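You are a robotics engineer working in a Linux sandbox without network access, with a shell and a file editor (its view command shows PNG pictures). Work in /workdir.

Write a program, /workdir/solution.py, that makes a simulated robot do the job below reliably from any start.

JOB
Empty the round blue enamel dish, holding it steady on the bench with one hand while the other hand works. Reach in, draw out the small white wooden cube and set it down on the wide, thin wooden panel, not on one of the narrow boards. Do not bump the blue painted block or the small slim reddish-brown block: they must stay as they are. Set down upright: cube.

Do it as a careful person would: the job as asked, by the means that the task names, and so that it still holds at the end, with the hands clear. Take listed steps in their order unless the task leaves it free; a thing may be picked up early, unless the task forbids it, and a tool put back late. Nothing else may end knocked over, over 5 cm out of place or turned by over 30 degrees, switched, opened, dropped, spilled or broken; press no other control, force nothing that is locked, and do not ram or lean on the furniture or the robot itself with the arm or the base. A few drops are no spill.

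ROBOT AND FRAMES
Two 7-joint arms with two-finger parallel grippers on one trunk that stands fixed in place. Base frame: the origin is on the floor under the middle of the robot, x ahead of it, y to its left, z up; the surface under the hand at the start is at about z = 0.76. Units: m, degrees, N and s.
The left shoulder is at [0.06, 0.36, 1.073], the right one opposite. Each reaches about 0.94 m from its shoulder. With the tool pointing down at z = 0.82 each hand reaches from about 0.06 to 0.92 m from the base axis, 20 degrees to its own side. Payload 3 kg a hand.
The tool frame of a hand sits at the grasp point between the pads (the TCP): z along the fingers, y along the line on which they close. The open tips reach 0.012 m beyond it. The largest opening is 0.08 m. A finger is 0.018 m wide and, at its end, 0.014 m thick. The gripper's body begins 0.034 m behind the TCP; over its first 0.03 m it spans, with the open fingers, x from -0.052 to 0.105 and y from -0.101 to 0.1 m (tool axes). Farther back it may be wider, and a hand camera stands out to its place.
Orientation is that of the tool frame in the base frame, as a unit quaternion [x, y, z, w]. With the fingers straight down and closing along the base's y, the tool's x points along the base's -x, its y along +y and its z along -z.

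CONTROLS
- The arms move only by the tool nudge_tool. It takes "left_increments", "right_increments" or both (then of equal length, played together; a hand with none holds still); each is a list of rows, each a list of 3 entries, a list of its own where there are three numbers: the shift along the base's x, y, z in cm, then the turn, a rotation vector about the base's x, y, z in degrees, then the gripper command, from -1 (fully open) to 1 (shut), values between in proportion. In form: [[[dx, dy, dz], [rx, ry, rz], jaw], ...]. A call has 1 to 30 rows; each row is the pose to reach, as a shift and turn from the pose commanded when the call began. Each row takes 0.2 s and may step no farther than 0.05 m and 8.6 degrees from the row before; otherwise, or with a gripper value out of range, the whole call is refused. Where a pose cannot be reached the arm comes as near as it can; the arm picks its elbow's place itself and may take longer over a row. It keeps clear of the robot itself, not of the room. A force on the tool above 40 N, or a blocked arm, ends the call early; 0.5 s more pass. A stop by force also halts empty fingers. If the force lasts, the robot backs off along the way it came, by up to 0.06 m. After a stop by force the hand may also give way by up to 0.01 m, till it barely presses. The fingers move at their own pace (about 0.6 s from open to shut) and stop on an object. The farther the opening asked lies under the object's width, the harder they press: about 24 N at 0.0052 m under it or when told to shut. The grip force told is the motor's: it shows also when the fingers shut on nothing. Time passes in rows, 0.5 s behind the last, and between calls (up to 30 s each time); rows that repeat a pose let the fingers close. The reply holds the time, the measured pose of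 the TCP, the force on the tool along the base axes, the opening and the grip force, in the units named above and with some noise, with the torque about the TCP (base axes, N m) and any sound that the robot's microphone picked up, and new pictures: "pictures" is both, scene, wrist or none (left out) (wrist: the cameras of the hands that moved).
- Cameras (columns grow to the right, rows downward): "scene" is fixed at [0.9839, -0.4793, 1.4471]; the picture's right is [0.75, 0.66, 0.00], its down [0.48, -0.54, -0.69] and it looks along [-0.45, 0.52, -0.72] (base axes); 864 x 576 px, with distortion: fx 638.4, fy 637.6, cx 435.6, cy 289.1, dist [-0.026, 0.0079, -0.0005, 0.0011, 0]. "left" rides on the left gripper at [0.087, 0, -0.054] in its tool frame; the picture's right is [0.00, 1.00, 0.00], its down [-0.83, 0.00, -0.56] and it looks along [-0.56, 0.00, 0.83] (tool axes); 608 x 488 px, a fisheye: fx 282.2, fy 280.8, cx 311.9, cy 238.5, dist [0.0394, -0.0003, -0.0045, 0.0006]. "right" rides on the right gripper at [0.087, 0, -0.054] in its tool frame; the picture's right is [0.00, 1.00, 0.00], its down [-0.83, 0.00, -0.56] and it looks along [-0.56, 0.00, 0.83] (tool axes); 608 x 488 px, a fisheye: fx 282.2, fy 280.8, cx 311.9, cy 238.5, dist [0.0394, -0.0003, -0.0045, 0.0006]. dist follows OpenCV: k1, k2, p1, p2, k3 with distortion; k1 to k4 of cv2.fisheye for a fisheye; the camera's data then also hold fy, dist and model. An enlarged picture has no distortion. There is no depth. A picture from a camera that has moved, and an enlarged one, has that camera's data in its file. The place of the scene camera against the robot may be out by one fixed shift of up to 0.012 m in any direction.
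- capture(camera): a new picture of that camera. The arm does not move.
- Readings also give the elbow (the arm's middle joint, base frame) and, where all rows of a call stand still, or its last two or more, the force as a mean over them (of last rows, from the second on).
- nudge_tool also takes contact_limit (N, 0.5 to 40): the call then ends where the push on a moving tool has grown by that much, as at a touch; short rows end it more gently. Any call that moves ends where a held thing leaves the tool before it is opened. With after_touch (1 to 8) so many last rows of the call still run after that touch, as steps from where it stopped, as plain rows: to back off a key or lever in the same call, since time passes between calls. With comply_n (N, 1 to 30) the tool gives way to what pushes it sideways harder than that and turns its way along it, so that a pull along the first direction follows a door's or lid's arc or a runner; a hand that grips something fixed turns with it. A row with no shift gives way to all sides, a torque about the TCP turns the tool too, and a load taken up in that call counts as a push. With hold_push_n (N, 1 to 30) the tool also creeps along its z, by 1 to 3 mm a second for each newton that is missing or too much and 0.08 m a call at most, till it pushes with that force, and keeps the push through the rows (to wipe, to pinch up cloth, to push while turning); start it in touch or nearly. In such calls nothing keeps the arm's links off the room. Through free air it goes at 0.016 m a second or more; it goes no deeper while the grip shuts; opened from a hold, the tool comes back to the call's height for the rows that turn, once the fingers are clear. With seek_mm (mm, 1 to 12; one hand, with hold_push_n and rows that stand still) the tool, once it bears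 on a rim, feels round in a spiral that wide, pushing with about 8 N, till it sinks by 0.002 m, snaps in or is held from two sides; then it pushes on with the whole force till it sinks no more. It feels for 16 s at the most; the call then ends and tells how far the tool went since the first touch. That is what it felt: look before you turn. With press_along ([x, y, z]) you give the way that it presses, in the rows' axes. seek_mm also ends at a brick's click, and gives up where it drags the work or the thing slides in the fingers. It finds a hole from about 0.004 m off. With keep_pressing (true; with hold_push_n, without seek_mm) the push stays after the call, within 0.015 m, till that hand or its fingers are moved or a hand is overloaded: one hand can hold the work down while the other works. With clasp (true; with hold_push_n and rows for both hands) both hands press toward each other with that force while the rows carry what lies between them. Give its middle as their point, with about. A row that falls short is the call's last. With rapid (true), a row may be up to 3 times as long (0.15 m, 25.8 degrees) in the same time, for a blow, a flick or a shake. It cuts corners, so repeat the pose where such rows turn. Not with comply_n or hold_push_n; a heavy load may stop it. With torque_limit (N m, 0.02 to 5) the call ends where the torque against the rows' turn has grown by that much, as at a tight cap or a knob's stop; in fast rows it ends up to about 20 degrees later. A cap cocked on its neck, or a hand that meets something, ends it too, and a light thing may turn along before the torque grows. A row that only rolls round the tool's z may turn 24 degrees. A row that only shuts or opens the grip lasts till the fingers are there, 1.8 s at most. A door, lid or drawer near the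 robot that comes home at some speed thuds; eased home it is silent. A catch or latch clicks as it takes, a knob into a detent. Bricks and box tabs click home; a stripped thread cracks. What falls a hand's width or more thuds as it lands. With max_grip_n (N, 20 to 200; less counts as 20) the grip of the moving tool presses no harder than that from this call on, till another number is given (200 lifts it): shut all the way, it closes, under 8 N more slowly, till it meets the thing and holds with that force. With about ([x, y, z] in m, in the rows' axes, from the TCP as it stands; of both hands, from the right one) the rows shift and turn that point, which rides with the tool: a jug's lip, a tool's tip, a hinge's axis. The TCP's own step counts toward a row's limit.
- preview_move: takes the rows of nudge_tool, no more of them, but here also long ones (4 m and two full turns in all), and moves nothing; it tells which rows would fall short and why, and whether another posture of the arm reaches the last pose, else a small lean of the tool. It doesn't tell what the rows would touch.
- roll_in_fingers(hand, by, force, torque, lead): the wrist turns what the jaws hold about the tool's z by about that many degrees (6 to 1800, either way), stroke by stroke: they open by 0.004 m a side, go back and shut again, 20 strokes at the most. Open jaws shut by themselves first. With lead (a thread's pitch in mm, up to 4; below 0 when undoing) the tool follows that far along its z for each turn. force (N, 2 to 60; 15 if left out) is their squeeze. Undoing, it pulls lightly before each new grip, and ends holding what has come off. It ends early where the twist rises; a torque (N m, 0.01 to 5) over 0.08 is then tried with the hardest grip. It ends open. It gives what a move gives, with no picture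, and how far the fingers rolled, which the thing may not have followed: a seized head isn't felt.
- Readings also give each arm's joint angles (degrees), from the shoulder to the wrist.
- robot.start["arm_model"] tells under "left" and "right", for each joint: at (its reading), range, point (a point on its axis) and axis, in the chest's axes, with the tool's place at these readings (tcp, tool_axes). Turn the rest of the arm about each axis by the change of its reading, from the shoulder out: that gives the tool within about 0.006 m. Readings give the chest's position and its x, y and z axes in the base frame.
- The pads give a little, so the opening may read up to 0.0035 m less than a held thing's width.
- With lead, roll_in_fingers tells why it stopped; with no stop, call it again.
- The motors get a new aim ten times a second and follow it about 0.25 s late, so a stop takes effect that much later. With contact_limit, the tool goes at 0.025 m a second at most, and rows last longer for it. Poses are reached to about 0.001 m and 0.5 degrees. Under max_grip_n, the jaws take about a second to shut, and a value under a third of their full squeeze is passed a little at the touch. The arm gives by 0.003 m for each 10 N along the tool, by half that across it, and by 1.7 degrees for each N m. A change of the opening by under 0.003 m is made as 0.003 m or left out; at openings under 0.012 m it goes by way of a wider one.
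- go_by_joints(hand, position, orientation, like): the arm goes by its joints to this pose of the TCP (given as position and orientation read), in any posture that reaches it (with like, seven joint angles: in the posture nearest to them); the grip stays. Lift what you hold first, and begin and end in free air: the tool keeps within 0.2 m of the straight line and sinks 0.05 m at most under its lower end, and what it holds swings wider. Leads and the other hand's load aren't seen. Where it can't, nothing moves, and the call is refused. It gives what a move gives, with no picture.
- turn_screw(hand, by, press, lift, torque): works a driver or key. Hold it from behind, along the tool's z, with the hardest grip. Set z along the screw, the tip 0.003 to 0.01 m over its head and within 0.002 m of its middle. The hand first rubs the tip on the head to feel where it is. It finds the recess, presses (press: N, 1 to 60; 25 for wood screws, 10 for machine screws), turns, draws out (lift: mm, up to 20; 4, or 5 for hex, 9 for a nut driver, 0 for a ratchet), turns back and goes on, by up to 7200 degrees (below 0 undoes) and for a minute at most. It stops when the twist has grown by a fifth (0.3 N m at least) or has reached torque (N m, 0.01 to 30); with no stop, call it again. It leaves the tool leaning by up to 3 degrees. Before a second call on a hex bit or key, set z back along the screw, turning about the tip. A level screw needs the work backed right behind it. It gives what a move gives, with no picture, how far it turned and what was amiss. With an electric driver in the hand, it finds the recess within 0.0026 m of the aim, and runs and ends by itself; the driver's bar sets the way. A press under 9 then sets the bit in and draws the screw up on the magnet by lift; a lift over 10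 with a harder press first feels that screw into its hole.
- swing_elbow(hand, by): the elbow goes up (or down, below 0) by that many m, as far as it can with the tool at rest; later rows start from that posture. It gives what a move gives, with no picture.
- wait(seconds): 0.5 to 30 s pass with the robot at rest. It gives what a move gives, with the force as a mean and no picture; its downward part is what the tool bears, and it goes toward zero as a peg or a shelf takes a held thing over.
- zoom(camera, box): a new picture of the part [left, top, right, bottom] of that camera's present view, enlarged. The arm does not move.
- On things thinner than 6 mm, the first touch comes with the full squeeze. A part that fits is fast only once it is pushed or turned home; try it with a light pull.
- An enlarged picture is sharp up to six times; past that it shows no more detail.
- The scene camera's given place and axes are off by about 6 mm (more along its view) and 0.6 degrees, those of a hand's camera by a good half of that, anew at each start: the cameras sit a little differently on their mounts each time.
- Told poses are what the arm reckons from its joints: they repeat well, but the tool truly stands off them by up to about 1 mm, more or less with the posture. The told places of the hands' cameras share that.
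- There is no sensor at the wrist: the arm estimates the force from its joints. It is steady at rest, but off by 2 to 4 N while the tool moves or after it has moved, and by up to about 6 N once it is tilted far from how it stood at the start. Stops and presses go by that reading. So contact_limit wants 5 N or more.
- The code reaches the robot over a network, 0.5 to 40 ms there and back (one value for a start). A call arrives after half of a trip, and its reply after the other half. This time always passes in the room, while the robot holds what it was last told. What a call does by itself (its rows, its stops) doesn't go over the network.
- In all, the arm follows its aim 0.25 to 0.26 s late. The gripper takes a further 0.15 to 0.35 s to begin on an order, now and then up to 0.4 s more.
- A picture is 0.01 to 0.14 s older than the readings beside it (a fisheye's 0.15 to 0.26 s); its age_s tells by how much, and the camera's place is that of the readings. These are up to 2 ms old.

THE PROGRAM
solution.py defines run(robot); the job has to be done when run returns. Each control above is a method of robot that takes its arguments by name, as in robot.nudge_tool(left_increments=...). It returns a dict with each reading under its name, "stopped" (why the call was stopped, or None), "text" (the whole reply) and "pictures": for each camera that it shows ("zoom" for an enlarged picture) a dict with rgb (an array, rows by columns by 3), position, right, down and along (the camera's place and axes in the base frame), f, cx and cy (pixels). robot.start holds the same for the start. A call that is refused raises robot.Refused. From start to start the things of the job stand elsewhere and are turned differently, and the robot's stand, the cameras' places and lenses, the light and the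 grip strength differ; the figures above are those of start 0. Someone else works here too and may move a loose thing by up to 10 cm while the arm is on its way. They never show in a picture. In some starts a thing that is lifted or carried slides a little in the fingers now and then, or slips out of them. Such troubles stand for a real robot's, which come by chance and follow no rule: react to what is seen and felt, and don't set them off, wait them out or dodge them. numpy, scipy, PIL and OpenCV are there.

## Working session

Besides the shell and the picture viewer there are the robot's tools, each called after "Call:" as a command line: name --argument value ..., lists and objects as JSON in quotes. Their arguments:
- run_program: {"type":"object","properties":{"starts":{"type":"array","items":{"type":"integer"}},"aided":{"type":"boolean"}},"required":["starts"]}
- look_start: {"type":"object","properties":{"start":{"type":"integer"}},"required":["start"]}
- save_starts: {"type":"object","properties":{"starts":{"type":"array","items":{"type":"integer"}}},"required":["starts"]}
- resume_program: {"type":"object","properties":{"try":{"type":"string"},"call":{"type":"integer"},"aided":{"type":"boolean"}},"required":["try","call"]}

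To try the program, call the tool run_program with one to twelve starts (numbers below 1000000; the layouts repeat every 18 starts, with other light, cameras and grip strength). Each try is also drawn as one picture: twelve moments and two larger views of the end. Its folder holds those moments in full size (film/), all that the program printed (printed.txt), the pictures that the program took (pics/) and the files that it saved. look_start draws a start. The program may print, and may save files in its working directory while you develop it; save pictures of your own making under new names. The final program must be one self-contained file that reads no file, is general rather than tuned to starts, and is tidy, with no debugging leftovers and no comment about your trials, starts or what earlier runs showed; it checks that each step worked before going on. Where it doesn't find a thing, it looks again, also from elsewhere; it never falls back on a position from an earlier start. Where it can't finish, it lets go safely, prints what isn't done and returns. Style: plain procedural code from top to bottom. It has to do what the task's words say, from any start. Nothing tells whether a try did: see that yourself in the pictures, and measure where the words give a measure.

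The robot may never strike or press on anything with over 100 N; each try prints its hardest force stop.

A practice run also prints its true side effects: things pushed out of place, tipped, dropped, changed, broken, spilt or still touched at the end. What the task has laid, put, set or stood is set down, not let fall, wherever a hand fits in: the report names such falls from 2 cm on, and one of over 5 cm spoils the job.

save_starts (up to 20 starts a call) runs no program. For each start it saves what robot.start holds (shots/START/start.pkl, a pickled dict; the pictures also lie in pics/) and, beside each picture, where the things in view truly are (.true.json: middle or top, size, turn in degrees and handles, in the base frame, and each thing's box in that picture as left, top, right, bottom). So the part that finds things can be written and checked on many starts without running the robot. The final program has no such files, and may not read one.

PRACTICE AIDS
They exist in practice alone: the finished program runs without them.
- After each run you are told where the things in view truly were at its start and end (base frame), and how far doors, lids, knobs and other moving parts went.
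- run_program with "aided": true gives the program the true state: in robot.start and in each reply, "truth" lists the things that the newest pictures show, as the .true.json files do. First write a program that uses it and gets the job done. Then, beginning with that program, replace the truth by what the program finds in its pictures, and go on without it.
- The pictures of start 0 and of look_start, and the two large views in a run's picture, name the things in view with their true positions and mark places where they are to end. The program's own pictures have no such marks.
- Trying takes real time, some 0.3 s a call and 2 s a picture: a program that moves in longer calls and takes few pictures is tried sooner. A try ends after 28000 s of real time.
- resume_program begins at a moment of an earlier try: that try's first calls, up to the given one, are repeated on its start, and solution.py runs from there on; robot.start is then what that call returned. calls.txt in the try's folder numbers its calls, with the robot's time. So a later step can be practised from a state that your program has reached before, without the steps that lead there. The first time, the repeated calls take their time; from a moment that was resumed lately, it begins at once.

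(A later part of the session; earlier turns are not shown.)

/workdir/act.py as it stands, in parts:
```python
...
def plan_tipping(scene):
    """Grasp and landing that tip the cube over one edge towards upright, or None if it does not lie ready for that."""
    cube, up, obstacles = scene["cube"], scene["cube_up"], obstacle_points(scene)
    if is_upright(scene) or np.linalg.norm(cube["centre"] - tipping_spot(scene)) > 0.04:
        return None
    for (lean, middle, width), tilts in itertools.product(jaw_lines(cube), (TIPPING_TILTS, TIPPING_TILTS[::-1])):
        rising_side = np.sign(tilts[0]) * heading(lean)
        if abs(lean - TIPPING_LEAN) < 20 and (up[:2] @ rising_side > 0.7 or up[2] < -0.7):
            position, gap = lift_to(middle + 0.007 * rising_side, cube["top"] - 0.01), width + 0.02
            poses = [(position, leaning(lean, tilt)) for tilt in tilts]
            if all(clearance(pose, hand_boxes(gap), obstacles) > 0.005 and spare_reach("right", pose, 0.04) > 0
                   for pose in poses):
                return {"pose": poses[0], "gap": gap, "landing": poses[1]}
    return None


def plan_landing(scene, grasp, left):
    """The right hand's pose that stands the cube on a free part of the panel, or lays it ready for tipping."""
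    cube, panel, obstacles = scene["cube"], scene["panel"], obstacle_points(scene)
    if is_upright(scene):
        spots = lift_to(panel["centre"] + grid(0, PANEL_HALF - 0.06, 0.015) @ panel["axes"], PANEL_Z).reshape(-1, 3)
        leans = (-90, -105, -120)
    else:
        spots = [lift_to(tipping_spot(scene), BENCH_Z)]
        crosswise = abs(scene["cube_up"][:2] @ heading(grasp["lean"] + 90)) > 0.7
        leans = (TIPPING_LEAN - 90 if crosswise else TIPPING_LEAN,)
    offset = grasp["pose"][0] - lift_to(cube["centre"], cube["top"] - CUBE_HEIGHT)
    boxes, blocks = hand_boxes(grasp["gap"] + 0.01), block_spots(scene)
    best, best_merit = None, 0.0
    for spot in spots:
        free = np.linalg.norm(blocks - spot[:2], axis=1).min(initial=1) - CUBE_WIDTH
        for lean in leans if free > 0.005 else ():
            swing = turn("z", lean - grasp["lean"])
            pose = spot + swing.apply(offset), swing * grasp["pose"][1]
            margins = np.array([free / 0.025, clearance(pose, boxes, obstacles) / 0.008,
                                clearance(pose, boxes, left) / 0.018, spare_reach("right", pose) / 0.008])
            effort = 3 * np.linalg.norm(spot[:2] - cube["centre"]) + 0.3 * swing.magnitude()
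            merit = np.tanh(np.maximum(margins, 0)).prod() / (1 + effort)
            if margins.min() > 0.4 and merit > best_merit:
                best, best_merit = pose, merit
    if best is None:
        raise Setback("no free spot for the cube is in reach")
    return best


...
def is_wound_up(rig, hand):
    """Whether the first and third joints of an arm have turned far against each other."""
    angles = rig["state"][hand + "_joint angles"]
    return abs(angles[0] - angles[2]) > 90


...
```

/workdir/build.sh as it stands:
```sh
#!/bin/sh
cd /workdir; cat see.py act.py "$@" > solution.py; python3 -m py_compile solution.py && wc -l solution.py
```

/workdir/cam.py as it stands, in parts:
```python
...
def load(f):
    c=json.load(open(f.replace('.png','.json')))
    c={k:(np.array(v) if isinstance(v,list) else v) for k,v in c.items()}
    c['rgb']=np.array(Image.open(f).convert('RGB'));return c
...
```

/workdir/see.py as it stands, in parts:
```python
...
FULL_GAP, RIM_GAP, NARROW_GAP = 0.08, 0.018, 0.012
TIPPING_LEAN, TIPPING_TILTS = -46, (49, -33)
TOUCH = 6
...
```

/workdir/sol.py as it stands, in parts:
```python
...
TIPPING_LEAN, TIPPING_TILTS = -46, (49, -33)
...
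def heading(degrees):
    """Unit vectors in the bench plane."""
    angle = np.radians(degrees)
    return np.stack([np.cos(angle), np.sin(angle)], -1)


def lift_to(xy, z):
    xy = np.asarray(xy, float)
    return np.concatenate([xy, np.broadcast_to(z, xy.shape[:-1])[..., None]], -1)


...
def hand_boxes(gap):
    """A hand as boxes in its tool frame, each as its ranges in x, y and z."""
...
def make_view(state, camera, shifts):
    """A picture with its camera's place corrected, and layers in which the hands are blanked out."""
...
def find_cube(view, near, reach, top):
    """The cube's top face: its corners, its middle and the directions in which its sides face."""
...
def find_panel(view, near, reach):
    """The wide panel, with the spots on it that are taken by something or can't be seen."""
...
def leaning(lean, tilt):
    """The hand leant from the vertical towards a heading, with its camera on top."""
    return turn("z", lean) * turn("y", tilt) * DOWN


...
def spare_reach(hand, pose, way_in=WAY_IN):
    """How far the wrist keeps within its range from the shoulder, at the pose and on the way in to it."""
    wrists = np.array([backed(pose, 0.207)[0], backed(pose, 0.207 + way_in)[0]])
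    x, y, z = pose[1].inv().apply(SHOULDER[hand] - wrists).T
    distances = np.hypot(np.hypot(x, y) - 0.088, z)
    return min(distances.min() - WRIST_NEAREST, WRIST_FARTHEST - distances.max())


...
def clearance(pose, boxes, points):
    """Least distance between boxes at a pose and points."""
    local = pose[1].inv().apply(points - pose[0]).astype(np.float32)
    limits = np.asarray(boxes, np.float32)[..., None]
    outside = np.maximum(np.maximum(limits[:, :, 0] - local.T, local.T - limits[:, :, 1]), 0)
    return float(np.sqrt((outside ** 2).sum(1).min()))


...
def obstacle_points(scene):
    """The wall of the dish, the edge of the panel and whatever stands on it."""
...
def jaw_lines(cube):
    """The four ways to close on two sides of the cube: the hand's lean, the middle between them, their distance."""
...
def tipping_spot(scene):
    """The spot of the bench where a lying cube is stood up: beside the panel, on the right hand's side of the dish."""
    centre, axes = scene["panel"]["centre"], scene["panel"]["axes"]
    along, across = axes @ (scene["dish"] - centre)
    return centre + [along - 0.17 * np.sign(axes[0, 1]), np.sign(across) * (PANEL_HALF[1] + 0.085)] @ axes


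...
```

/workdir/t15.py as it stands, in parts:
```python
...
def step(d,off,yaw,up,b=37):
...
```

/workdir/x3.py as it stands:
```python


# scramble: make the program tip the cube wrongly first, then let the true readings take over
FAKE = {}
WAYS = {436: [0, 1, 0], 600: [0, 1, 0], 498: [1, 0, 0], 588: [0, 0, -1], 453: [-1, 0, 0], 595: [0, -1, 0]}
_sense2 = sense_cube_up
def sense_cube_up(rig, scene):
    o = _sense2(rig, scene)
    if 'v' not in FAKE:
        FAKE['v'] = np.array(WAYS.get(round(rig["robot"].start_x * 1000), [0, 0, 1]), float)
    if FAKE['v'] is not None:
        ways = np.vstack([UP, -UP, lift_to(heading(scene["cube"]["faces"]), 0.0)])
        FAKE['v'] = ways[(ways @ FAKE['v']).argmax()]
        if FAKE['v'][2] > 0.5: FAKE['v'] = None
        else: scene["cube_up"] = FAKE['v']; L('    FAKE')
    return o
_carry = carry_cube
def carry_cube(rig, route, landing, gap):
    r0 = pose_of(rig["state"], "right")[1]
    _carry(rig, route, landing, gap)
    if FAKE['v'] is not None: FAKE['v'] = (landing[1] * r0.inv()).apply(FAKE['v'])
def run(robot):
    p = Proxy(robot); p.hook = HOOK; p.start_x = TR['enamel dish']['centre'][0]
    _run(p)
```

Call:
run_program --starts '[14,26,12]' --aided true

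```text
start 14: the program ran to its end; ended at 149 s after 118 calls; force stops 0; side effects: none; picture: runs/018_start14/film.png
truly, at the start (base frame, m): enamel dish middle [0.436, 0.02, 0.778], turned -90.0 degrees; cube offcut middle [0.437, 0.019, 0.784], turned -90.0 degrees; spare panel top top [0.671, 0.02, 0.778], turned -90.0 degrees; painted offcut middle [0.666, 0.159, 0.793], turned -90.0 degrees; slim offcut middle [0.673, -0.122, 0.788], turned -90.0 degrees; sanding block middle [0.616, 0.35, 0.775], turned -5.0 degrees; yellow tape lock middle [0.613, -0.245, 0.799], slid to 0.0 (shut 0.0, open 0.01); front nail middle [0.766, 0.365, 0.818], slid to 0.0 (shut 0.0, open 0.029); yellow tape measure middle [0.606, -0.285, 0.795], turned 80.0 degrees; yellow tape hook middle [0.608, -0.273, 0.769], slid to -0.0 (shut 0.0, open 0.554); middle nail middle [0.826, 0.365, 0.818], slid to 0.0 (shut 0.0, open 0.029); nailed block middle [0.826, 0.365, 0.782], turned 0.0 degrees; spare panel middle [0.671, 0.02, 0.769], turned -89.0 degrees; back nail middle [0.886, 0.365, 0.818], slid to 0.0 (shut 0.0, open 0.029); red pencil middle [0.746, -0.33, 0.764], turned -10.0 degrees; hammer middle [0.746, 0.5, 0.776], turned 3.0 degrees
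truly, at the end (base frame, m): enamel dish middle [0.434, 0.021, 0.778], turned -92.0 degrees; cube offcut middle [0.642, 0.004, 0.798], turned -23.0 degrees; spare panel top top [0.671, 0.02, 0.778], turned -90.0 degrees; painted offcut middle [0.666, 0.159, 0.793], turned -90.0 degrees; slim offcut middle [0.673, -0.122, 0.788], turned -90.0 degrees; yellow tape lock middle [0.613, -0.245, 0.799], slid to 0.0 (shut 0.0, open 0.01); yellow tape measure middle [0.606, -0.285, 0.795], turned 80.0 degrees; yellow tape hook middle [0.608, -0.273, 0.769], slid to -0.0 (shut 0.0, open 0.554); sanding block middle [0.616, 0.35, 0.775], turned -5.0 degrees; front nail middle [0.766, 0.365, 0.818], slid to 0.0 (shut 0.0, open 0.029); spare panel middle [0.671, 0.02, 0.769], turned -89.0 degrees; red pencil middle [0.746, -0.33, 0.764], turned -10.0 degrees; middle nail middle [0.826, 0.365, 0.818], slid to 0.0 (shut 0.0, open 0.029); small try square middle [0.793, -0.47, 0.765], turned 0.0 degrees; sundries drawer middle [0.543, 0.04, 0.632], slid to 0.0 (shut 0.0, open 0.32); nailed block middle [0.826, 0.365, 0.782], turned 0.0 degrees
truly, parts that move: yellow tape lock slides from 0 (shut) to 10 (open) mm: 0 at the start, 0 to 0 on the way, 0 at the end; front nail slides from 0 (shut) to 29 (open) mm: 0 at the start, 0 to 0 on the way, 0 at the end; yellow tape hook slides from 0 (shut) to 554 (open) mm: -0 at the start, -0 to -0 on the way, -0 at the end; middle nail slides from 0 (shut) to 29 (open) mm: 0 at the start, 0 to 0 on the way, 0 at the end; back nail slides from 0 (shut) to 29 (open) mm: 0 at the start, 0 to 0 on the way, 0 at the end; sundries drawer slides from 0 (shut) to 320 (open) mm: 0 at the start, 0 to 0 on the way, 0 at the end
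The dish is empty and the cube stands upright on the panel.

start 26: the program ran to its end; ended at 701 s after 579 calls; force stops 0; side effects: none; picture: runs/018_start26/film.png
truly, at the start (base frame, m): enamel dish middle [0.6, 0.06, 0.778], turned -90.0 degrees; cube offcut middle [0.601, 0.059, 0.784], turned -90.0 degrees; spare panel top top [0.835, 0.06, 0.778], turned -90.0 degrees; painted offcut middle [0.83, 0.199, 0.793], turned -90.0 degrees; slim offcut middle [0.837, -0.082, 0.788], turned -90.0 degrees; yellow tape lock middle [0.777, -0.205, 0.799], slid to 0.0 (shut 0.0, open 0.01); yellow tape measure middle [0.77, -0.245, 0.795], turned 80.0 degrees; sanding block middle [0.78, 0.39, 0.775], turned -5.0 degrees; yellow tape hook middle [0.772, -0.233, 0.769], slid to -0.0 (shut 0.0, open 0.554); spare panel middle [0.835, 0.06, 0.769], turned -89.0 degrees; front nail middle [0.93, 0.405, 0.818], slid to 0.0 (shut 0.0, open 0.029)
truly, at the end (base frame, m): enamel dish middle [0.6, 0.059, 0.778], turned -92.0 degrees; cube offcut middle [0.648, -0.108, 0.78], turned -53.0 degrees; spare panel top top [0.835, 0.06, 0.778], turned -90.0 degrees; painted offcut middle [0.83, 0.199, 0.793], turned -90.0 degrees; slim offcut middle [0.837, -0.082, 0.788], turned -90.0 degrees; yellow tape lock middle [0.777, -0.205, 0.799], slid to 0.0 (shut 0.0, open 0.01); yellow tape measure middle [0.77, -0.245, 0.795], turned 80.0 degrees; yellow tape hook middle [0.772, -0.233, 0.769], slid to -0.0 (shut 0.0, open 0.554); sanding block middle [0.78, 0.39, 0.775], turned -5.0 degrees; front nail middle [0.93, 0.405, 0.818], slid to 0.0 (shut 0.0, open 0.029); spare panel middle [0.835, 0.06, 0.769], turned -89.0 degrees; red pencil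 middle [0.91, -0.29, 0.764], turned -10.0 degrees; small try square middle [0.893, -0.47, 0.765], turned 0.0 degrees; middle nail middle [0.99, 0.405, 0.818], slid to 0.0 (shut 0.0, open 0.029); nailed block middle [0.99, 0.405, 0.782], turned 0.0 degrees
truly, parts that move: yellow tape lock slides from 0 (shut) to 10 (open) mm: 0 at the start, 0 to 0 on the way, 0 at the end; yellow tape hook slides from 0 (shut) to 554 (open) mm: -0 at the start, -0 to -0 on the way, -0 at the end; front nail slides from 0 (shut) to 29 (open) mm: 0 at the start, 0 to 0 on the way, 0 at the end; tool drawer slides from 0 (shut) to 320 (open) mm: 0 at the start, 0 to 0 on the way, 0 at the end; middle nail slides from 0 (shut) to 29 (open) mm: 0 at the start, 0 to 0 on the way, 0 at the end; sundries drawer slides from 0 (shut) to 320 (open) mm: 0 at the start, 0 to 0 on the way, 0 at the end
Trying again: the right hand missed the cube
Not done: the cube has not been stood upright on the panel; too many steps have failed

start 12: the program ran to its end; ended at 139 s after 105 calls; force stops 0; side effects: none; picture: runs/018_start12/film.png
truly, at the start (base frame, m): enamel dish middle [0.453, 0.02, 0.778], turned -90.0 degrees; cube offcut middle [0.454, 0.019, 0.784], turned -90.0 degrees; spare panel top top [0.688, 0.02, 0.778], turned -90.0 degrees; painted offcut middle [0.683, 0.159, 0.793], turned -90.0 degrees; slim offcut middle [0.69, -0.122, 0.788], turned -90.0 degrees; yellow tape lock middle [0.63, -0.245, 0.799], slid to 0.0 (shut 0.0, open 0.01); yellow tape measure middle [0.623, -0.285, 0.795], turned 80.0 degrees; yellow tape hook middle [0.625, -0.273, 0.769], slid to -0.0 (shut 0.0, open 0.554); sanding block middle [0.633, 0.35, 0.775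], turned -5.0 degrees; front nail middle [0.783, 0.365, 0.818], slid to 0.0 (shut 0.0, open 0.029); spare panel middle [0.688, 0.02, 0.769], turned -89.0 degrees; red pencil middle [0.763, -0.33, 0.764], turned -10.0 degrees; middle nail middle [0.843, 0.365, 0.818], slid to 0.0 (shut 0.0, open 0.029); nailed block middle [0.843, 0.365, 0.782], turned 0.0 degrees; small try square middle [0.793, -0.47, 0.765], turned 0.0 degrees; felt waxing block middle [0.888, -0.28, 0.774], turned -80.0 degrees
truly, at the end (base frame, m): enamel dish middle [0.451, 0.02, 0.778], turned -92.0 degrees; cube offcut middle [0.645, 0.01, 0.798], turned -93.0 degrees; spare panel top top [0.688, 0.02, 0.778], turned -90.0 degrees; painted offcut middle [0.683, 0.159, 0.793], turned -90.0 degrees; slim offcut middle [0.69, -0.122, 0.788], turned -90.0 degrees; yellow tape lock middle [0.63, -0.245, 0.799], slid to 0.0 (shut 0.0, open 0.01); yellow tape measure middle [0.623, -0.285, 0.795], turned 80.0 degrees; yellow tape hook middle [0.625, -0.273, 0.769], slid to -0.0 (shut 0.0, open 0.554); sanding block middle [0.633, 0.35, 0.775], turned -5.0 degrees; front nail middle [0.783, 0.365, 0.818], slid to 0.0 (shut 0.0, open 0.029); spare panel middle [0.688, 0.02, 0.769], turned -89.0 degrees; red pencil middle [0.763, -0.33, 0.764], turned -10.0 degrees; small try square middle [0.793, -0.47, 0.765], turned 0.0 degrees; middle nail middle [0.843, 0.365, 0.818], slid to 0.0 (shut 0.0, open 0.029); nailed block middle [0.843, 0.365, 0.782], turned 0.0 degrees
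truly, parts that move: yellow tape lock slides from 0 (shut) to 10 (open) mm: 0 at the start, 0 to 0 on the way, 0 at the end; yellow tape hook slides from 0 (shut) to 554 (open) mm: -0 at the start, -0 to -0 on the way, -0 at the end; front nail slides from 0 (shut) to 29 (open) mm: 0 at the start, 0 to 0 on the way, 0 at the end; middle nail slides from 0 (shut) to 29 (open) mm: 0 at the start, 0 to 0 on the way, 0 at the end
The dish is empty and the cube stands upright on the panel.
```

```bash
cd /workdir; grep -h "go_" -B1 runs/018_start14/log.txt runs/018_start12/log.txt | sed 's/(.enam.*) J/J/' | cut -c1-200; grep -n "FAKE" -B12 -A12 runs/018_start26/log.txt | sed -n 100,175p | grep -v " cap \| zoo " | sed 's/(.enam[^)]*)//' | cut -c1-200
```

```text
76 102.9 nud park_right/park right [0.4531, -0.2014, 1.0004] F [1.0, -1.0, 0.0] gap 0.0119 0.1  J 138.0 -132.0
77 106.2 go_ park_right/park right [0.454, -0.2016, 1.0001] F [2.0, -1.0, -1.9] gap 0.0119 0.1  J 50.0 -39.9
--
113 142.8 nud park_right/park right [0.4543, -0.2011, 1.0001] F [1.4, -1.1, -1.0] gap 0.0119 0.1  J 51.0 -40.8
114 143.6 go_ park_right/park right [0.4541, -0.2006, 1.0002] F [2.0, -1.2, -0.5] gap 0.0119 0.0  J 49.6 -39.6
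--
54 72.6 nud park_right/park right [0.471, -0.2006, 0.9996] F [-0.8, -1.8, -2.2] gap 0.0119 0.2  J 62.0 -51.9
55 73.6 go_ park_right/park right [0.4712, -0.2013, 1.0] F [-1.7, -2.1, -0.9] gap 0.0119 0.0  J 52.3 -42.5
--
72 98.7 nud park_right/park right [0.4712, -0.2012, 1.0002] F [-0.6, -2.8, -1.8] gap 0.0116 0.1  J 136.1 -130.0
73 101.8 go_ park_right/park right [0.4709, -0.2008, 1.0004] F [-3.2, -1.3, -2.1] gap 0.0116 0.0  J 52.6 -42.8
--
100 132.8 nud park_right/park right [0.4711, -0.2003, 1.0002] F [-1.0, -2.8, -2.5] gap 0.0122 0.1  J 54.4 -44.3
101 133.6 go_ park_right/park right [0.4706, -0.2013, 1.0003] F [-1.2, -3.2, -1.6] gap 0.0122 0.0  J 51.6 -41.8
123-76 87.9 nud carry_cube/move right [0.6104, -0.1596, 0.8201] F [-3.0, 1.0, -0.6] gap 0.0398 25.1   ('cube', [0.617, -0.15, 0.81], -43.0, 1) J 26.4 -9.3
--
128-81 96.5 nud survey/move right [0.6679, -0.1215, 1.0297] F [-2.3, 0.0, -1.3] gap 0.0118 0.2   ('cube', [0.649, -0.108, 0.78], -54.0, 0) J 22.1 -10.7
130-    find_panel ([-1.0, -2.0], 497) 0.3s
131-    spot_cube [1.0, -2.0] 0.1s
132-83 98.3 nud survey/move right [0.6454, -0.1548, 0.9301] F [-1.0, 0.9, -0.5] gap 0.0118 0.0   ('cube', [0.649, -0.108, 0.78], -54.0, 0) J 19.2 -9.2
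134-    find_cube ([-0.7, -2.3], 0.8, [42.0, 132.5, 215.0, 314.5]) 0.0s
135-85 100.1 nud sense_cube_up/move right [0.6152, -0.2979, 0.8799] F [-1.6, 1.7, -0.7] gap 0.0118 0.0   ('cube', [0.649, -0.108, 0.78], -54.0, 0) J 11.3 -16.3
138-    find_rings ([0.7, -0.7, 0.0], [-0.36, -0.35, -0.87]) 0.3s
139-    UP True [0.0, 0.0, 1.0] true tilt 0 at [51.0, -166.0]
140:    FAKE
141-88 102.6 nud shift_cube/move right [0.5785, -0.1768, 0.8885] F [-2.2, 0.8, 2.1] gap 0.0517 0.1   ('cube', [0.649, -0.108, 0.78], -54.0, 0) J 24.3 -4.7
142-89 103.7 nud shift_cube/move right [0.6057, -0.1503, 0.8362] F [-3.9, -0.1, 1.3] gap 0.0517 0.1   ('cube', [0.649, -0.108, 0.78], -54.0, 0) J 25.6 -4.8
144-    find_cube ([-2.8, -2.9], 0.8, [42.0, 133.0, 216.0, 315.0]) 0.0s
145-    plan_landing ([0.6401, -0.1154, 0.79], -136.0) 0.0s
146-    plan_route [[0.6418, -0.1151, 0.82], [0.6414, -0.1151, 0.82], [0.6401, -0.1154, 0.82]] 0.5s
147-    GRASP tilt 49 toward -136 depth 0.010 room 0.0508
148-91 105.2 nud grip_cube/move right [0.6197, -0.136, 0.8158] F [-2.6, 0.7, 0.8] gap 0.0517 0.0   ('cube', [0.649, -0.108, 0.78], -54.0, 0) J 26.2 -4.6
149-92 107.5 nud grip_cube/reach_in right [0.6419, -0.1148, 0.7906] F [-2.8, 1.4, 1.1] gap 0.0517 0.1   ('cube', [0.649, -0.108, 0.78], -54.0, 0) J 27.3 -4.5
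150-93 109.0 nud grip_cube/set_gap right [0.6419, -0.1149, 0.7906] F [-2.8, 1.4, 1.1] gap 0.0398 25.0   ('cube', [0.649, -0.108, 0.78], -53.0, 0) J 27.3 -4.5
151-94 110.1 nud carry_cube/move right [0.6418, -0.1154, 0.8203] F [-2.2, 0.7, 0.9] gap 0.0398 24.8   ('cube', [0.649, -0.109, 0.81], -53.0, 0) J 26.5 -3.4
152-95 111.0 nud carry_cube/move right [0.6418, -0.1154, 0.8201] F [-2.1, 0.7, 0.8] gap 0.0398 25.2   ('cube', [0.649, -0.109, 0.81], -54.0, 1) J 26.4 -3.3
--
157-100 119.0 nud survey/move right [0.6677, -0.1227, 1.0307] F [-1.9, -0.6, -0.3] gap 0.0118 0.0   ('cube', [0.648, -0.108, 0.78], -53.0, 0) J 19.2 -7.4
159-    find_panel ([-1.0, -2.0], 496) 0.3s
160-    spot_cube [-2.0, -2.0] 0.1s
161-102 120.9 nud survey/move right [0.6411, -0.1546, 0.9293] F [-1.5, -0.3, -0.5] gap 0.0118 0.1   ('cube', [0.648, -0.108, 0.78], -53.0, 0) J 16.5 -6.2
163-    find_cube ([-1.8, -2.2], 0.8, [42.5, 134.0, 216.5, 317.0]) 0.0s
164-104 122.6 nud sense_cube_up/move right [0.6132, -0.2972, 0.8803] F [-1.6, 0.6, -1.1] gap 0.0118 0.0   ('cube', [0.648, -0.108, 0.78], -53.0, 0) J 8.8 -13.5
167-    find_rings ([0.7, -0.7, 0.0], [-0.32, -0.34, -0.88]) 0.3s
168-    UP True [0.0, 0.0, 1.0] true tilt 0 at [50.0, -166.0]
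169:    FAKE
170-107 125.1 nud shift_cube/move right [0.5781, -0.179, 0.8887] F [-2.9, 0.4, 1.8] gap 0.0521 0.0   ('cube', [0.648, -0.108, 0.78], -53.0, 0) J 20.7 -1.9
171-108 126.2 nud shift_cube/move right [0.6048, -0.152, 0.8356] F [-3.3, 1.2, 1.2] gap 0.0521 0.1   ('cube', [0.648, -0.108, 0.78], -53.0, 0) J 22.3 -2.0
173-    find_cube ([-3.4, -3.4], 0.8, [43.0, 134.0, 217.0, 316.0]) 0.1s
174-    plan_landing ([0.6401, -0.1154, 0.79], -136.0) 0.0s
175-    plan_route [[0.6403, -0.1157, 0.82], [0.6403, -0.1156, 0.82], [0.6401, -0.1154, 0.82]] 0.5s
176-    GRASP tilt 49 toward -135 depth 0.010 room 0.0520
177-110 127.7 nud grip_cube/move right [0.6192, -0.1376, 0.8172] F [-3.2, 1.5, 1.7] gap 0.0521 0.1   ('cube', [0.648, -0.108, 0.78], -53.0, 0) J 23.4 -2.0
178-111 130.1 nud grip_cube/reach_in right [0.6406, -0.1155, 0.7895] F [-3.6, 1.4, 1.2] gap 0.0521 0.1   ('cube', [0.648, -0.108, 0.78], -53.0, 0) J 24.4 -1.9
179-112 131.6 nud grip_cube/set_gap right [0.6405, -0.1155, 0.7896] F [-3.7, 1.4, 1.1] gap 0.0398 25.1   ('cube', [0.648, -0.109, 0.78], -53.0, 0) J 24.4 -1.9
180-113 132.7 nud carry_cube/move right [0.6403, -0.1158, 0.8199] F [-2.5, 0.2, 0.8] gap 0.0398 25.5   ('cube', [0.648, -0.109, 0.81], -53.0, 0) J 23.8 -0.9
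181-114 133.6 nud carry_cube/move right [0.6403, -0.1158, 0.8199] F [-2.6, 0.2, 1.0] gap 0.0398 25.2   ('cube', [0.648, -0.109, 0.81], -53.0, 0) J 24.0 -1.0
--
186-119 141.5 nud survey/move right [0.6681, -0.1214, 1.0301] F [-2.1, 0.5, -1.3] gap 0.0125 0.2   ('cube', [0.648, -0.108, 0.78], -54.0, 0) J 15.6 -3.5
188-    find_panel ([1.0, 0.0], 484) 0.3s
189-    spot_cube [-2.0, 2.0] 0.1s
190-121 143.4 nud survey/move right [0.6412, -0.1517, 0.9299] F [-1.5, 0.5, -1.1] gap 0.0125 0.0   ('cube', [0.648, -0.108, 0.78], -54.0, 0) J 13.3 -2.4
192-    find_cube ([-1.0, -2.1], 0.8, [42.0, 132.0, 215.5, 314.5]) 0.0s
193-123 145.1 nud sense_cube_up/move right [0.6132, -0.2961, 0.8803] F [-1.5, 0.5, -0.7] gap 0.0125 0.0   ('cube', [0.648, -0.108, 0.78], -54.0, 0) J 3.6 -7.7
196-    find_rings ([0.7, -0.7, 0.0], [-0.36, -0.35, -0.87]) 0.3s
197-    UP True [0.0, 0.0, 1.0] true tilt 0 at [50.0, -166.0]
198:    FAKE
199-126 147.6 nud shift_cube/move right [0.5776, -0.1771, 0.8889] F [-2.5, 0.6, 2.1] gap 0.0526 0.0   ('cube', [0.648, -0.108, 0.78], -54.0, 0) J 15.7 4.0
200-127 148.7 nud shift_cube/move right [0.6042, -0.1504, 0.8351] F [-2.3, 1.3, 0.3] gap 0.0526 0.0   ('cube', [0.648, -0.108, 0.78], -54.0, 0) J 20.1 0.8
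202-    find_cube ([-3.5, -2.8], 0.8, [41.5, 132.5, 216.0, 314.5]) 0.0s
203-    plan_landing ([0.6422, -0.1154, 0.79], -136.0) 0.0s
204-    plan_route [[0.6401, -0.1149, 0.82], [0.6407, -0.115, 0.82], [0.6422, -0.1154, 0.82]] 0.5s
205-    GRASP tilt 49 toward -136 depth 0.010 room 0.0546
206-129 150.2 nud grip_cube/move right [0.6174, -0.1356, 0.8167] F [-3.4, 1.2, 1.0] gap 0.0526 0.1   ('cube', [0.648, -0.108, 0.78], -54.0, 0) J 20.6 1.0
207-130 152.6 nud grip_cube/reach_in right [0.6409, -0.1146, 0.7903] F [-2.8, -0.2, 2.1] gap 0.0526 0.1   ('cube', [0.648, -0.108, 0.78], -54.0, 0) J 22.1 0.8
```

```bash
cd /workdir && ./build.sh && cp solution.py sol.py && grep "find_camera_shift" runs/018_start26/log.txt; cat > t19.py <<'E'
import pickle,re
from sol import *
R='runs/018_start26/'
sh=[np.array(eval(m)) for m in re.findall(r'find_camera_shift (\[.*\])',open(R+'log.txt').read())]
shifts={'left':sh[0],'right':sh[1]}
ld=lambda n:pickle.load(open(R+'st%03d.pkl'%n,'rb'))
for a,b in ((82,84),(101,103),(120,122)):
    dish=np.array([.6,.059])
    sc={'dish':dish,'panel':find_panel(make_view(ld(a),'right',shifts),dish+[.1,0],.3)}
    sc['cube']=cube=find_cube(make_view(ld(b),'right',shifts),np.array([.648,-.108]),.03,.8)
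    O=obstacle_points(sc);print('spot',tipping_spot(sc),cube['centre'])
    for lean,middle,width in jaw_lines(cube):
        if abs(lean+46)<20:
            for sg in (1,-1):
                pos=lift_to(middle+.007*sg*heading(lean),.79)
                for t in TIPPING_TILTS:
                    pose=pos,leaning(lean,t);B=hand_boxes(width+.02)
                    d=[clearance(pose,B,O[i:i+1]) for i in range(0,len(O))]
                    print(round(lean),sg,t,'clear %.4f'%min(d),np.round(O[np.argmin(d)]-[*dish,0],3),'reach %.3f'%spare_reach('right',pose,.04))
E
python3 t19.py
```

```text
840 solution.py
    find_camera_shift [0.0047, -0.0011, -0.0055] 0.1s
    find_camera_shift [0.0036, -0.0011, 0.0001] 0.1s
spot [ 0.6429731  -0.11063145] [ 0.6481766  -0.11029736]
-51 1 49 clear 0.0107 [ 0.14  -0.211  0.808] reach 0.063
-51 1 -33 clear 0.0082 [-0.018 -0.055  0.796] reach 0.163
-51 -1 49 clear 0.0179 [ 0.14  -0.223  0.808] reach 0.070
-51 -1 -33 clear 0.0014 [-0.025 -0.052  0.796] reach 0.164
spot [ 0.64442465 -0.11025046] [ 0.64625748 -0.11022317]
-50 1 49 clear 0.0173 [ 0.142 -0.232  0.808] reach 0.061
-50 1 -33 clear 0.0107 [-0.018 -0.055  0.796] reach 0.166
-50 -1 49 clear 0.0190 [ 0.142 -0.226  0.808] reach 0.069
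-50 -1 -33 clear 0.0048 [-0.029 -0.05   0.796] reach 0.168
spot [ 0.64642435 -0.11021556] [ 0.64709486 -0.1101215 ]
-51 1 49 clear 0.0184 [ 0.144 -0.23   0.808] reach 0.063
-51 1 -33 clear 0.0086 [-0.018 -0.055  0.796] reach 0.164
-51 -1 49 clear 0.0203 [ 0.144 -0.23   0.808] reach 0.071
-51 -1 -33 clear 0.0027 [-0.025 -0.052  0.796] reach 0.165
```

```bash
cd /workdir && python3 - <<'E'
a=open('act.py').read()
def rep(o,n):
    global a
    assert a.count(o)==1,o
    a=a.replace(o,n)
rep('''        leans = (TIPPING_LEAN - 90 if crosswise else TIPPING_LEAN,)
''','''        turns = np.array([line[0] for line in jaw_lines(cube)]) - grasp["lean"]
        leans = (TIPPING_LEAN - turns[np.abs(turns - 90 * crosswise).argmin()],)
''')
rep("return abs(angles[0] - angles[2]) > 90","return abs(angles[0] - angles[2]) > 120")
open('act.py','w').write(a)
s=open('see.py').read().replace("TIPPING_TILTS = -46,","TIPPING_TILTS = -43,");open('see.py','w').write(s)
E
./build.sh && cp solution.py sol.py && cat > t20.py <<'E'
from t15 import *
import collections
rng=np.random.default_rng(0)
for d in ((.436,.02),(.6,.06),(.6,-.023)):
  for dl in (-5,0,5):
    res=[]
    for off in ((0,0),(.008,0),(-.008,0),(0,.008),(0,-.008),(.012,-.012),(-.012,.012)):
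        W=np.array((.0425,-.17))+off;yaw=TIPPING_LEAN-3+dl
        for sg in (1,-1):
            r=step(d,W,yaw,(*sg*heading(yaw+3),0)).split()
            res.append('%s/%s'%(r[r.index('tape')+1],r[r.index('obst')+1]) if r[0]=='TIP' else 'NO')
    print(d,dl,*res)
E
python3 t20.py
```

```text
841 solution.py
(0.436, 0.02) -5 12/18 21/21 9/11 20/18 16/21 23/22 16/18 23/16 9/18 20/21 1/9 14/16 22/21 30/21
(0.436, 0.02) 0 13/15 21/21 8/9 20/17 17/21 23/23 16/15 23/21 9/15 20/22 1/8 14/14 22/22 30/24
(0.436, 0.02) 5 12/12 21/21 8/8 20/15 16/18 23/24 16/12 22/21 9/12 20/21 1/8 14/12 21/21 29/20
(0.6, 0.06) -5 12/18 21/21 9/11 20/18 16/21 23/22 16/18 23/16 9/18 20/21 1/9 14/16 22/21 30/21
(0.6, 0.06) 0 13/15 21/21 8/9 20/17 17/21 23/23 16/15 23/21 9/15 20/22 1/8 14/14 22/22 30/24
(0.6, 0.06) 5 12/12 21/21 8/8 20/15 16/18 23/24 16/12 22/21 9/12 20/21 1/8 14/12 21/21 29/20
(0.6, -0.023) -5 12/18 21/21 9/11 20/18 16/21 23/22 16/18 23/16 9/18 20/21 1/9 14/16 22/21 30/21
(0.6, -0.023) 0 13/15 21/21 8/9 20/17 17/21 23/23 16/15 23/21 9/15 20/22 1/8 14/14 22/22 30/24
(0.6, -0.023) 5 12/12 21/21 8/8 20/15 16/18 23/24 16/12 22/21 9/12 20/21 1/8 14/12 21/21 29/20
```

```bash
cd /workdir && sed -i 's/tipping_spot(scene)) > 0.04:/tipping_spot(scene)) > 0.025:/' act.py && ./build.sh dbg.py x3.py
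```

```text
924 solution.py
```

Call:
run_program --starts '[26,32,20,31]' --aided true

```text
start 26: the program ran to its end; ended at 143 s after 121 calls; force stops 0; side effects: none; picture: runs/019_start26/film.png
truly, at the start (base frame, m): enamel dish middle [0.6, 0.06, 0.778], turned -90.0 degrees; cube offcut middle [0.601, 0.059, 0.784], turned -90.0 degrees; spare panel top top [0.835, 0.06, 0.778], turned -90.0 degrees; painted offcut middle [0.83, 0.199, 0.793], turned -90.0 degrees; slim offcut middle [0.837, -0.082, 0.788], turned -90.0 degrees; yellow tape lock middle [0.777, -0.205, 0.799], slid to 0.0 (shut 0.0, open 0.01); yellow tape measure middle [0.77, -0.245, 0.795], turned 80.0 degrees; sanding block middle [0.78, 0.39, 0.775], turned -5.0 degrees; yellow tape hook middle [0.772, -0.233, 0.769], slid to -0.0 (shut 0.0, open 0.554); spare panel middle [0.835, 0.06, 0.769], turned -89.0 degrees; front nail middle [0.93, 0.405, 0.818], slid to 0.0 (shut 0.0, open 0.029)
truly, at the end (base frame, m): enamel dish middle [0.599, 0.059, 0.778], turned -92.0 degrees; cube offcut middle [0.805, 0.048, 0.798], turned -23.0 degrees; spare panel top top [0.835, 0.06, 0.778], turned -90.0 degrees; painted offcut middle [0.83, 0.199, 0.793], turned -90.0 degrees; slim offcut middle [0.837, -0.082, 0.788], turned -90.0 degrees; yellow tape lock middle [0.777, -0.205, 0.799], slid to 0.0 (shut 0.0, open 0.01); yellow tape measure middle [0.77, -0.245, 0.795], turned 80.0 degrees; yellow tape hook middle [0.772, -0.233, 0.769], slid to -0.0 (shut 0.0, open 0.554); sanding block middle [0.78, 0.39, 0.775], turned -5.0 degrees; front nail middle [0.93, 0.405, 0.818], slid to 0.0 (shut 0.0, open 0.029); spare panel middle [0.835, 0.06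, 0.769], turned -89.0 degrees; red pencil middle [0.91, -0.29, 0.764], turned -10.0 degrees; small try square middle [0.893, -0.47, 0.765], turned 0.0 degrees; middle nail middle [0.99, 0.405, 0.818], slid to 0.0 (shut 0.0, open 0.029); nailed block middle [0.99, 0.405, 0.782], turned 0.0 degrees
truly, parts that move: yellow tape lock slides from 0 (shut) to 10 (open) mm: 0 at the start, 0 to 0 on the way, 0 at the end; yellow tape hook slides from 0 (shut) to 554 (open) mm: -0 at the start, -0 to -0 on the way, -0 at the end; front nail slides from 0 (shut) to 29 (open) mm: 0 at the start, 0 to 0 on the way, 0 at the end; tool drawer slides from 0 (shut) to 320 (open) mm: 0 at the start, 0 to 0 on the way, 0 at the end; middle nail slides from 0 (shut) to 29 (open) mm: 0 at the start, 0 to 0 on the way, 0 at the end; sundries drawer slides from 0 (shut) to 320 (open) mm: 0 at the start, 0 to 0 on the way, 0 at the end
The dish is empty and the cube stands upright on the panel.

start 32: the program ran to its end; ended at 197 s after 162 calls; force stops 0; side effects: none; picture: runs/019_start32/film.png
truly, at the start (base frame, m): enamel dish middle [0.436, 0.02, 0.778], turned -90.0 degrees; cube offcut middle [0.437, 0.019, 0.784], turned -90.0 degrees; spare panel top top [0.671, 0.02, 0.778], turned -90.0 degrees; painted offcut middle [0.666, 0.159, 0.793], turned -90.0 degrees; slim offcut middle [0.673, -0.122, 0.788], turned -90.0 degrees; sanding block middle [0.616, 0.35, 0.775], turned -5.0 degrees; yellow tape lock middle [0.613, -0.245, 0.799], slid to 0.0 (shut 0.0, open 0.01); yellow tape measure middle [0.606, -0.285, 0.795], turned 80.0 degrees; front nail middle [0.766, 0.365, 0.818], slid to 0.0 (shut 0.0, open 0.029); yellow tape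 hook middle [0.608, -0.273, 0.769], slid to -0.0 (shut 0.0, open 0.554); spare panel middle [0.671, 0.02, 0.769], turned -89.0 degrees; middle nail middle [0.826, 0.365, 0.818], slid to 0.0 (shut 0.0, open 0.029); nailed block middle [0.826, 0.365, 0.782], turned 0.0 degrees; back nail middle [0.886, 0.365, 0.818], slid to 0.0 (shut 0.0, open 0.029); red pencil middle [0.746, -0.33, 0.764], turned -10.0 degrees; sundries drawer middle [0.543, 0.04, 0.632], slid to 0.0 (shut 0.0, open 0.32)
truly, at the end (base frame, m): enamel dish middle [0.435, 0.02, 0.778], turned -92.0 degrees; cube offcut middle [0.624, 0.005, 0.798], turned -9.0 degrees; spare panel top top [0.671, 0.02, 0.778], turned -90.0 degrees; painted offcut middle [0.666, 0.159, 0.793], turned -90.0 degrees; slim offcut middle [0.673, -0.122, 0.788], turned -90.0 degrees; yellow tape lock middle [0.613, -0.245, 0.799], slid to 0.0 (shut 0.0, open 0.01); yellow tape measure middle [0.606, -0.285, 0.795], turned 80.0 degrees; yellow tape hook middle [0.608, -0.273, 0.769], slid to -0.0 (shut 0.0, open 0.554); sanding block middle [0.616, 0.35, 0.775], turned -5.0 degrees; front nail middle [0.766, 0.365, 0.818], slid to 0.0 (shut 0.0, open 0.029); spare panel middle [0.671, 0.02, 0.769], turned -89.0 degrees; red pencil middle [0.746, -0.33, 0.764], turned -10.0 degrees; middle nail middle [0.826, 0.365, 0.818], slid to 0.0 (shut 0.0, open 0.029); small try square middle [0.793, -0.47, 0.765], turned 0.0 degrees; sundries drawer middle [0.543, 0.04, 0.632], slid to 0.0 (shut 0.0, open 0.32); nailed block middle [0.826, 0.365, 0.782], turned 0.0 degrees
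truly, parts that move: yellow tape lock slides from 0 (shut) to 10 (open) mm: 0 at the start, 0 to 0 on the way, 0 at the end; front nail slides from 0 (shut) to 29 (open) mm: 0 at the start, 0 to 0 on the way, 0 at the end; yellow tape hook slides from 0 (shut) to 554 (open) mm: -0 at the start, -0 to -0 on the way, -0 at the end; middle nail slides from 0 (shut) to 29 (open) mm: 0 at the start, 0 to 0 on the way, 0 at the end; back nail slides from 0 (shut) to 29 (open) mm: 0 at the start, 0 to 0 on the way, 0 at the end; sundries drawer slides from 0 (shut) to 320 (open) mm: 0 at the start, 0 to 0 on the way, 0 at the end; tool drawer slides from 0 (shut) to 320 (open) mm: 0 at the start, 0 to 0 on the way, 0 at the end
Trying again: the right hand met something on its way in
The dish is empty and the cube stands upright on the panel.

start 20: the program ran to its end; ended at 222 s after 168 calls; force stops 0; side effects: none; picture: runs/019_start20/film.png
truly, at the start (base frame, m): enamel dish middle [0.588, -0.03, 0.778], turned -90.0 degrees; cube offcut middle [0.589, -0.031, 0.784], turned -90.0 degrees; spare panel top top [0.823, -0.03, 0.778], turned -90.0 degrees; painted offcut middle [0.818, 0.109, 0.793], turned -90.0 degrees; slim offcut middle [0.825, -0.172, 0.788], turned -90.0 degrees; yellow tape lock middle [0.765, -0.295, 0.799], slid to 0.0 (shut 0.0, open 0.01); yellow tape measure middle [0.758, -0.335, 0.795], turned 80.0 degrees; yellow tape hook middle [0.76, -0.323, 0.769], slid to -0.0 (shut 0.0, open 0.554); sanding block middle [0.768, 0.3, 0.775], turned -5.0 degrees; sundries drawer middle [0.593, -0.01, 0.632], slid to 0.0 (shut 0.0, open 0.32); spare panel middle [0.823, -0.03, 0.769], turned -89.0 degrees
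truly, at the end (base frame, m): enamel dish middle [0.587, -0.029, 0.778], turned -92.0 degrees; cube offcut middle [0.781, -0.04, 0.798], turned -93.0 degrees; spare panel top top [0.823, -0.03, 0.778], turned -90.0 degrees; painted offcut middle [0.818, 0.109, 0.793], turned -90.0 degrees; slim offcut middle [0.825, -0.172, 0.788], turned -90.0 degrees; yellow tape lock middle [0.765, -0.295, 0.799], slid to 0.0 (shut 0.0, open 0.01); yellow tape measure middle [0.758, -0.335, 0.795], turned 80.0 degrees; yellow tape hook middle [0.76, -0.323, 0.769], slid to -0.0 (shut 0.0, open 0.554); sanding block middle [0.768, 0.3, 0.775], turned -5.0 degrees; front nail middle [0.918, 0.315, 0.818], slid to 0.0 (shut 0.0, open 0.029); small try square middle [0.843, -0.52, 0.765], turned 0.0 degrees; spare panel middle [0.823, -0.03, 0.769], turned -89.0 degrees; red pencil middle [0.898, -0.38, 0.764], turned -10.0 degrees; middle nail middle [0.978, 0.315, 0.818], slid to 0.0 (shut 0.0, open 0.029); nailed block middle [0.978, 0.315, 0.782], turned 0.0 degrees
truly, parts that move: yellow tape lock slides from 0 (shut) to 10 (open) mm: 0 at the start, 0 to 0 on the way, 0 at the end; yellow tape hook slides from 0 (shut) to 554 (open) mm: -0 at the start, -0 to -0 on the way, -0 at the end; sundries drawer slides from 0 (shut) to 320 (open) mm: 0 at the start, 0 to 0 on the way, 0 at the end; front nail slides from 0 (shut) to 29 (open) mm: 0 at the start, 0 to 0 on the way, 0 at the end; tool drawer slides from 0 (shut) to 320 (open) mm: 0 at the start, 0 to 0 on the way, 0 at the end; middle nail slides from 0 (shut) to 29 (open) mm: 0 at the start, 0 to 0 on the way, 0 at the end
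The dish is empty and the cube stands upright on the panel.

start 31: the program ran to its end; ended at 142 s after 121 calls; force stops 0; side effects: none; picture: runs/019_start31/film.png
truly, at the start (base frame, m): enamel dish middle [0.6, -0.023, 0.778], turned -90.0 degrees; cube offcut middle [0.601, -0.024, 0.784], turned -90.0 degrees; spare panel top top [0.835, -0.023, 0.778], turned -90.0 degrees; painted offcut middle [0.83, 0.116, 0.793], turned -90.0 degrees; slim offcut middle [0.837, -0.165, 0.788], turned -90.0 degrees; yellow tape lock middle [0.777, -0.288, 0.799], slid to 0.0 (shut 0.0, open 0.01); yellow tape measure middle [0.77, -0.328, 0.795], turned 80.0 degrees; yellow tape hook middle [0.772, -0.316, 0.769], slid to -0.0 (shut 0.0, open 0.554); sanding block middle [0.78, 0.307, 0.775], turned -5.0 degrees; small try square middle [0.893, -0.47, 0.765], turned 0.0 degrees; sundries drawer middle [0.643, 0.04, 0.632], slid to 0.0 (shut 0.0, open 0.32); spare panel middle [0.835, -0.023, 0.769], turned -89.0 degrees; red pencil middle [0.91, -0.373, 0.764], turned -10.0 degrees
truly, at the end (base frame, m): enamel dish middle [0.598, -0.023, 0.778], turned -92.0 degrees; cube offcut middle [0.791, -0.035, 0.798], turned -7.0 degrees; spare panel top top [0.835, -0.023, 0.778], turned -90.0 degrees; painted offcut middle [0.83, 0.116, 0.793], turned -90.0 degrees; slim offcut middle [0.837, -0.165, 0.788], turned -90.0 degrees; yellow tape lock middle [0.777, -0.288, 0.799], slid to 0.0 (shut 0.0, open 0.01); yellow tape measure middle [0.77, -0.328, 0.795], turned 80.0 degrees; yellow tape hook middle [0.772, -0.316, 0.769], slid to -0.0 (shut 0.0, open 0.554); sanding block middle [0.78, 0.307, 0.775], turned -5.0 degrees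; small try square middle [0.893, -0.47, 0.765], turned 0.0 degrees; front nail middle [0.93, 0.322, 0.818], slid to 0.0 (shut 0.0, open 0.029); spare panel middle [0.835, -0.023, 0.769], turned -89.0 degrees; red pencil middle [0.91, -0.373, 0.764], turned -10.0 degrees; sundries drawer middle [0.643, 0.04, 0.632], slid to 0.0 (shut 0.0, open 0.32); middle nail middle [0.99, 0.322, 0.818], slid to 0.0 (shut 0.0, open 0.029); nailed block middle [0.99, 0.322, 0.782], turned 0.0 degrees
truly, parts that move: yellow tape lock slides from 0 (shut) to 10 (open) mm: 0 at the start, 0 to 0 on the way, 0 at the end; yellow tape hook slides from 0 (shut) to 554 (open) mm: -0 at the start, -0 to -0 on the way, -0 at the end; sundries drawer slides from 0 (shut) to 320 (open) mm: 0 at the start, 0 to 0 on the way, 0 at the end; front nail slides from 0 (shut) to 29 (open) mm: 0 at the start, 0 to 0 on the way, 0 at the end; middle nail slides from 0 (shut) to 29 (open) mm: 0 at the start, 0 to 0 on the way, 0 at the end
The dish is empty and the cube stands upright on the panel.
```

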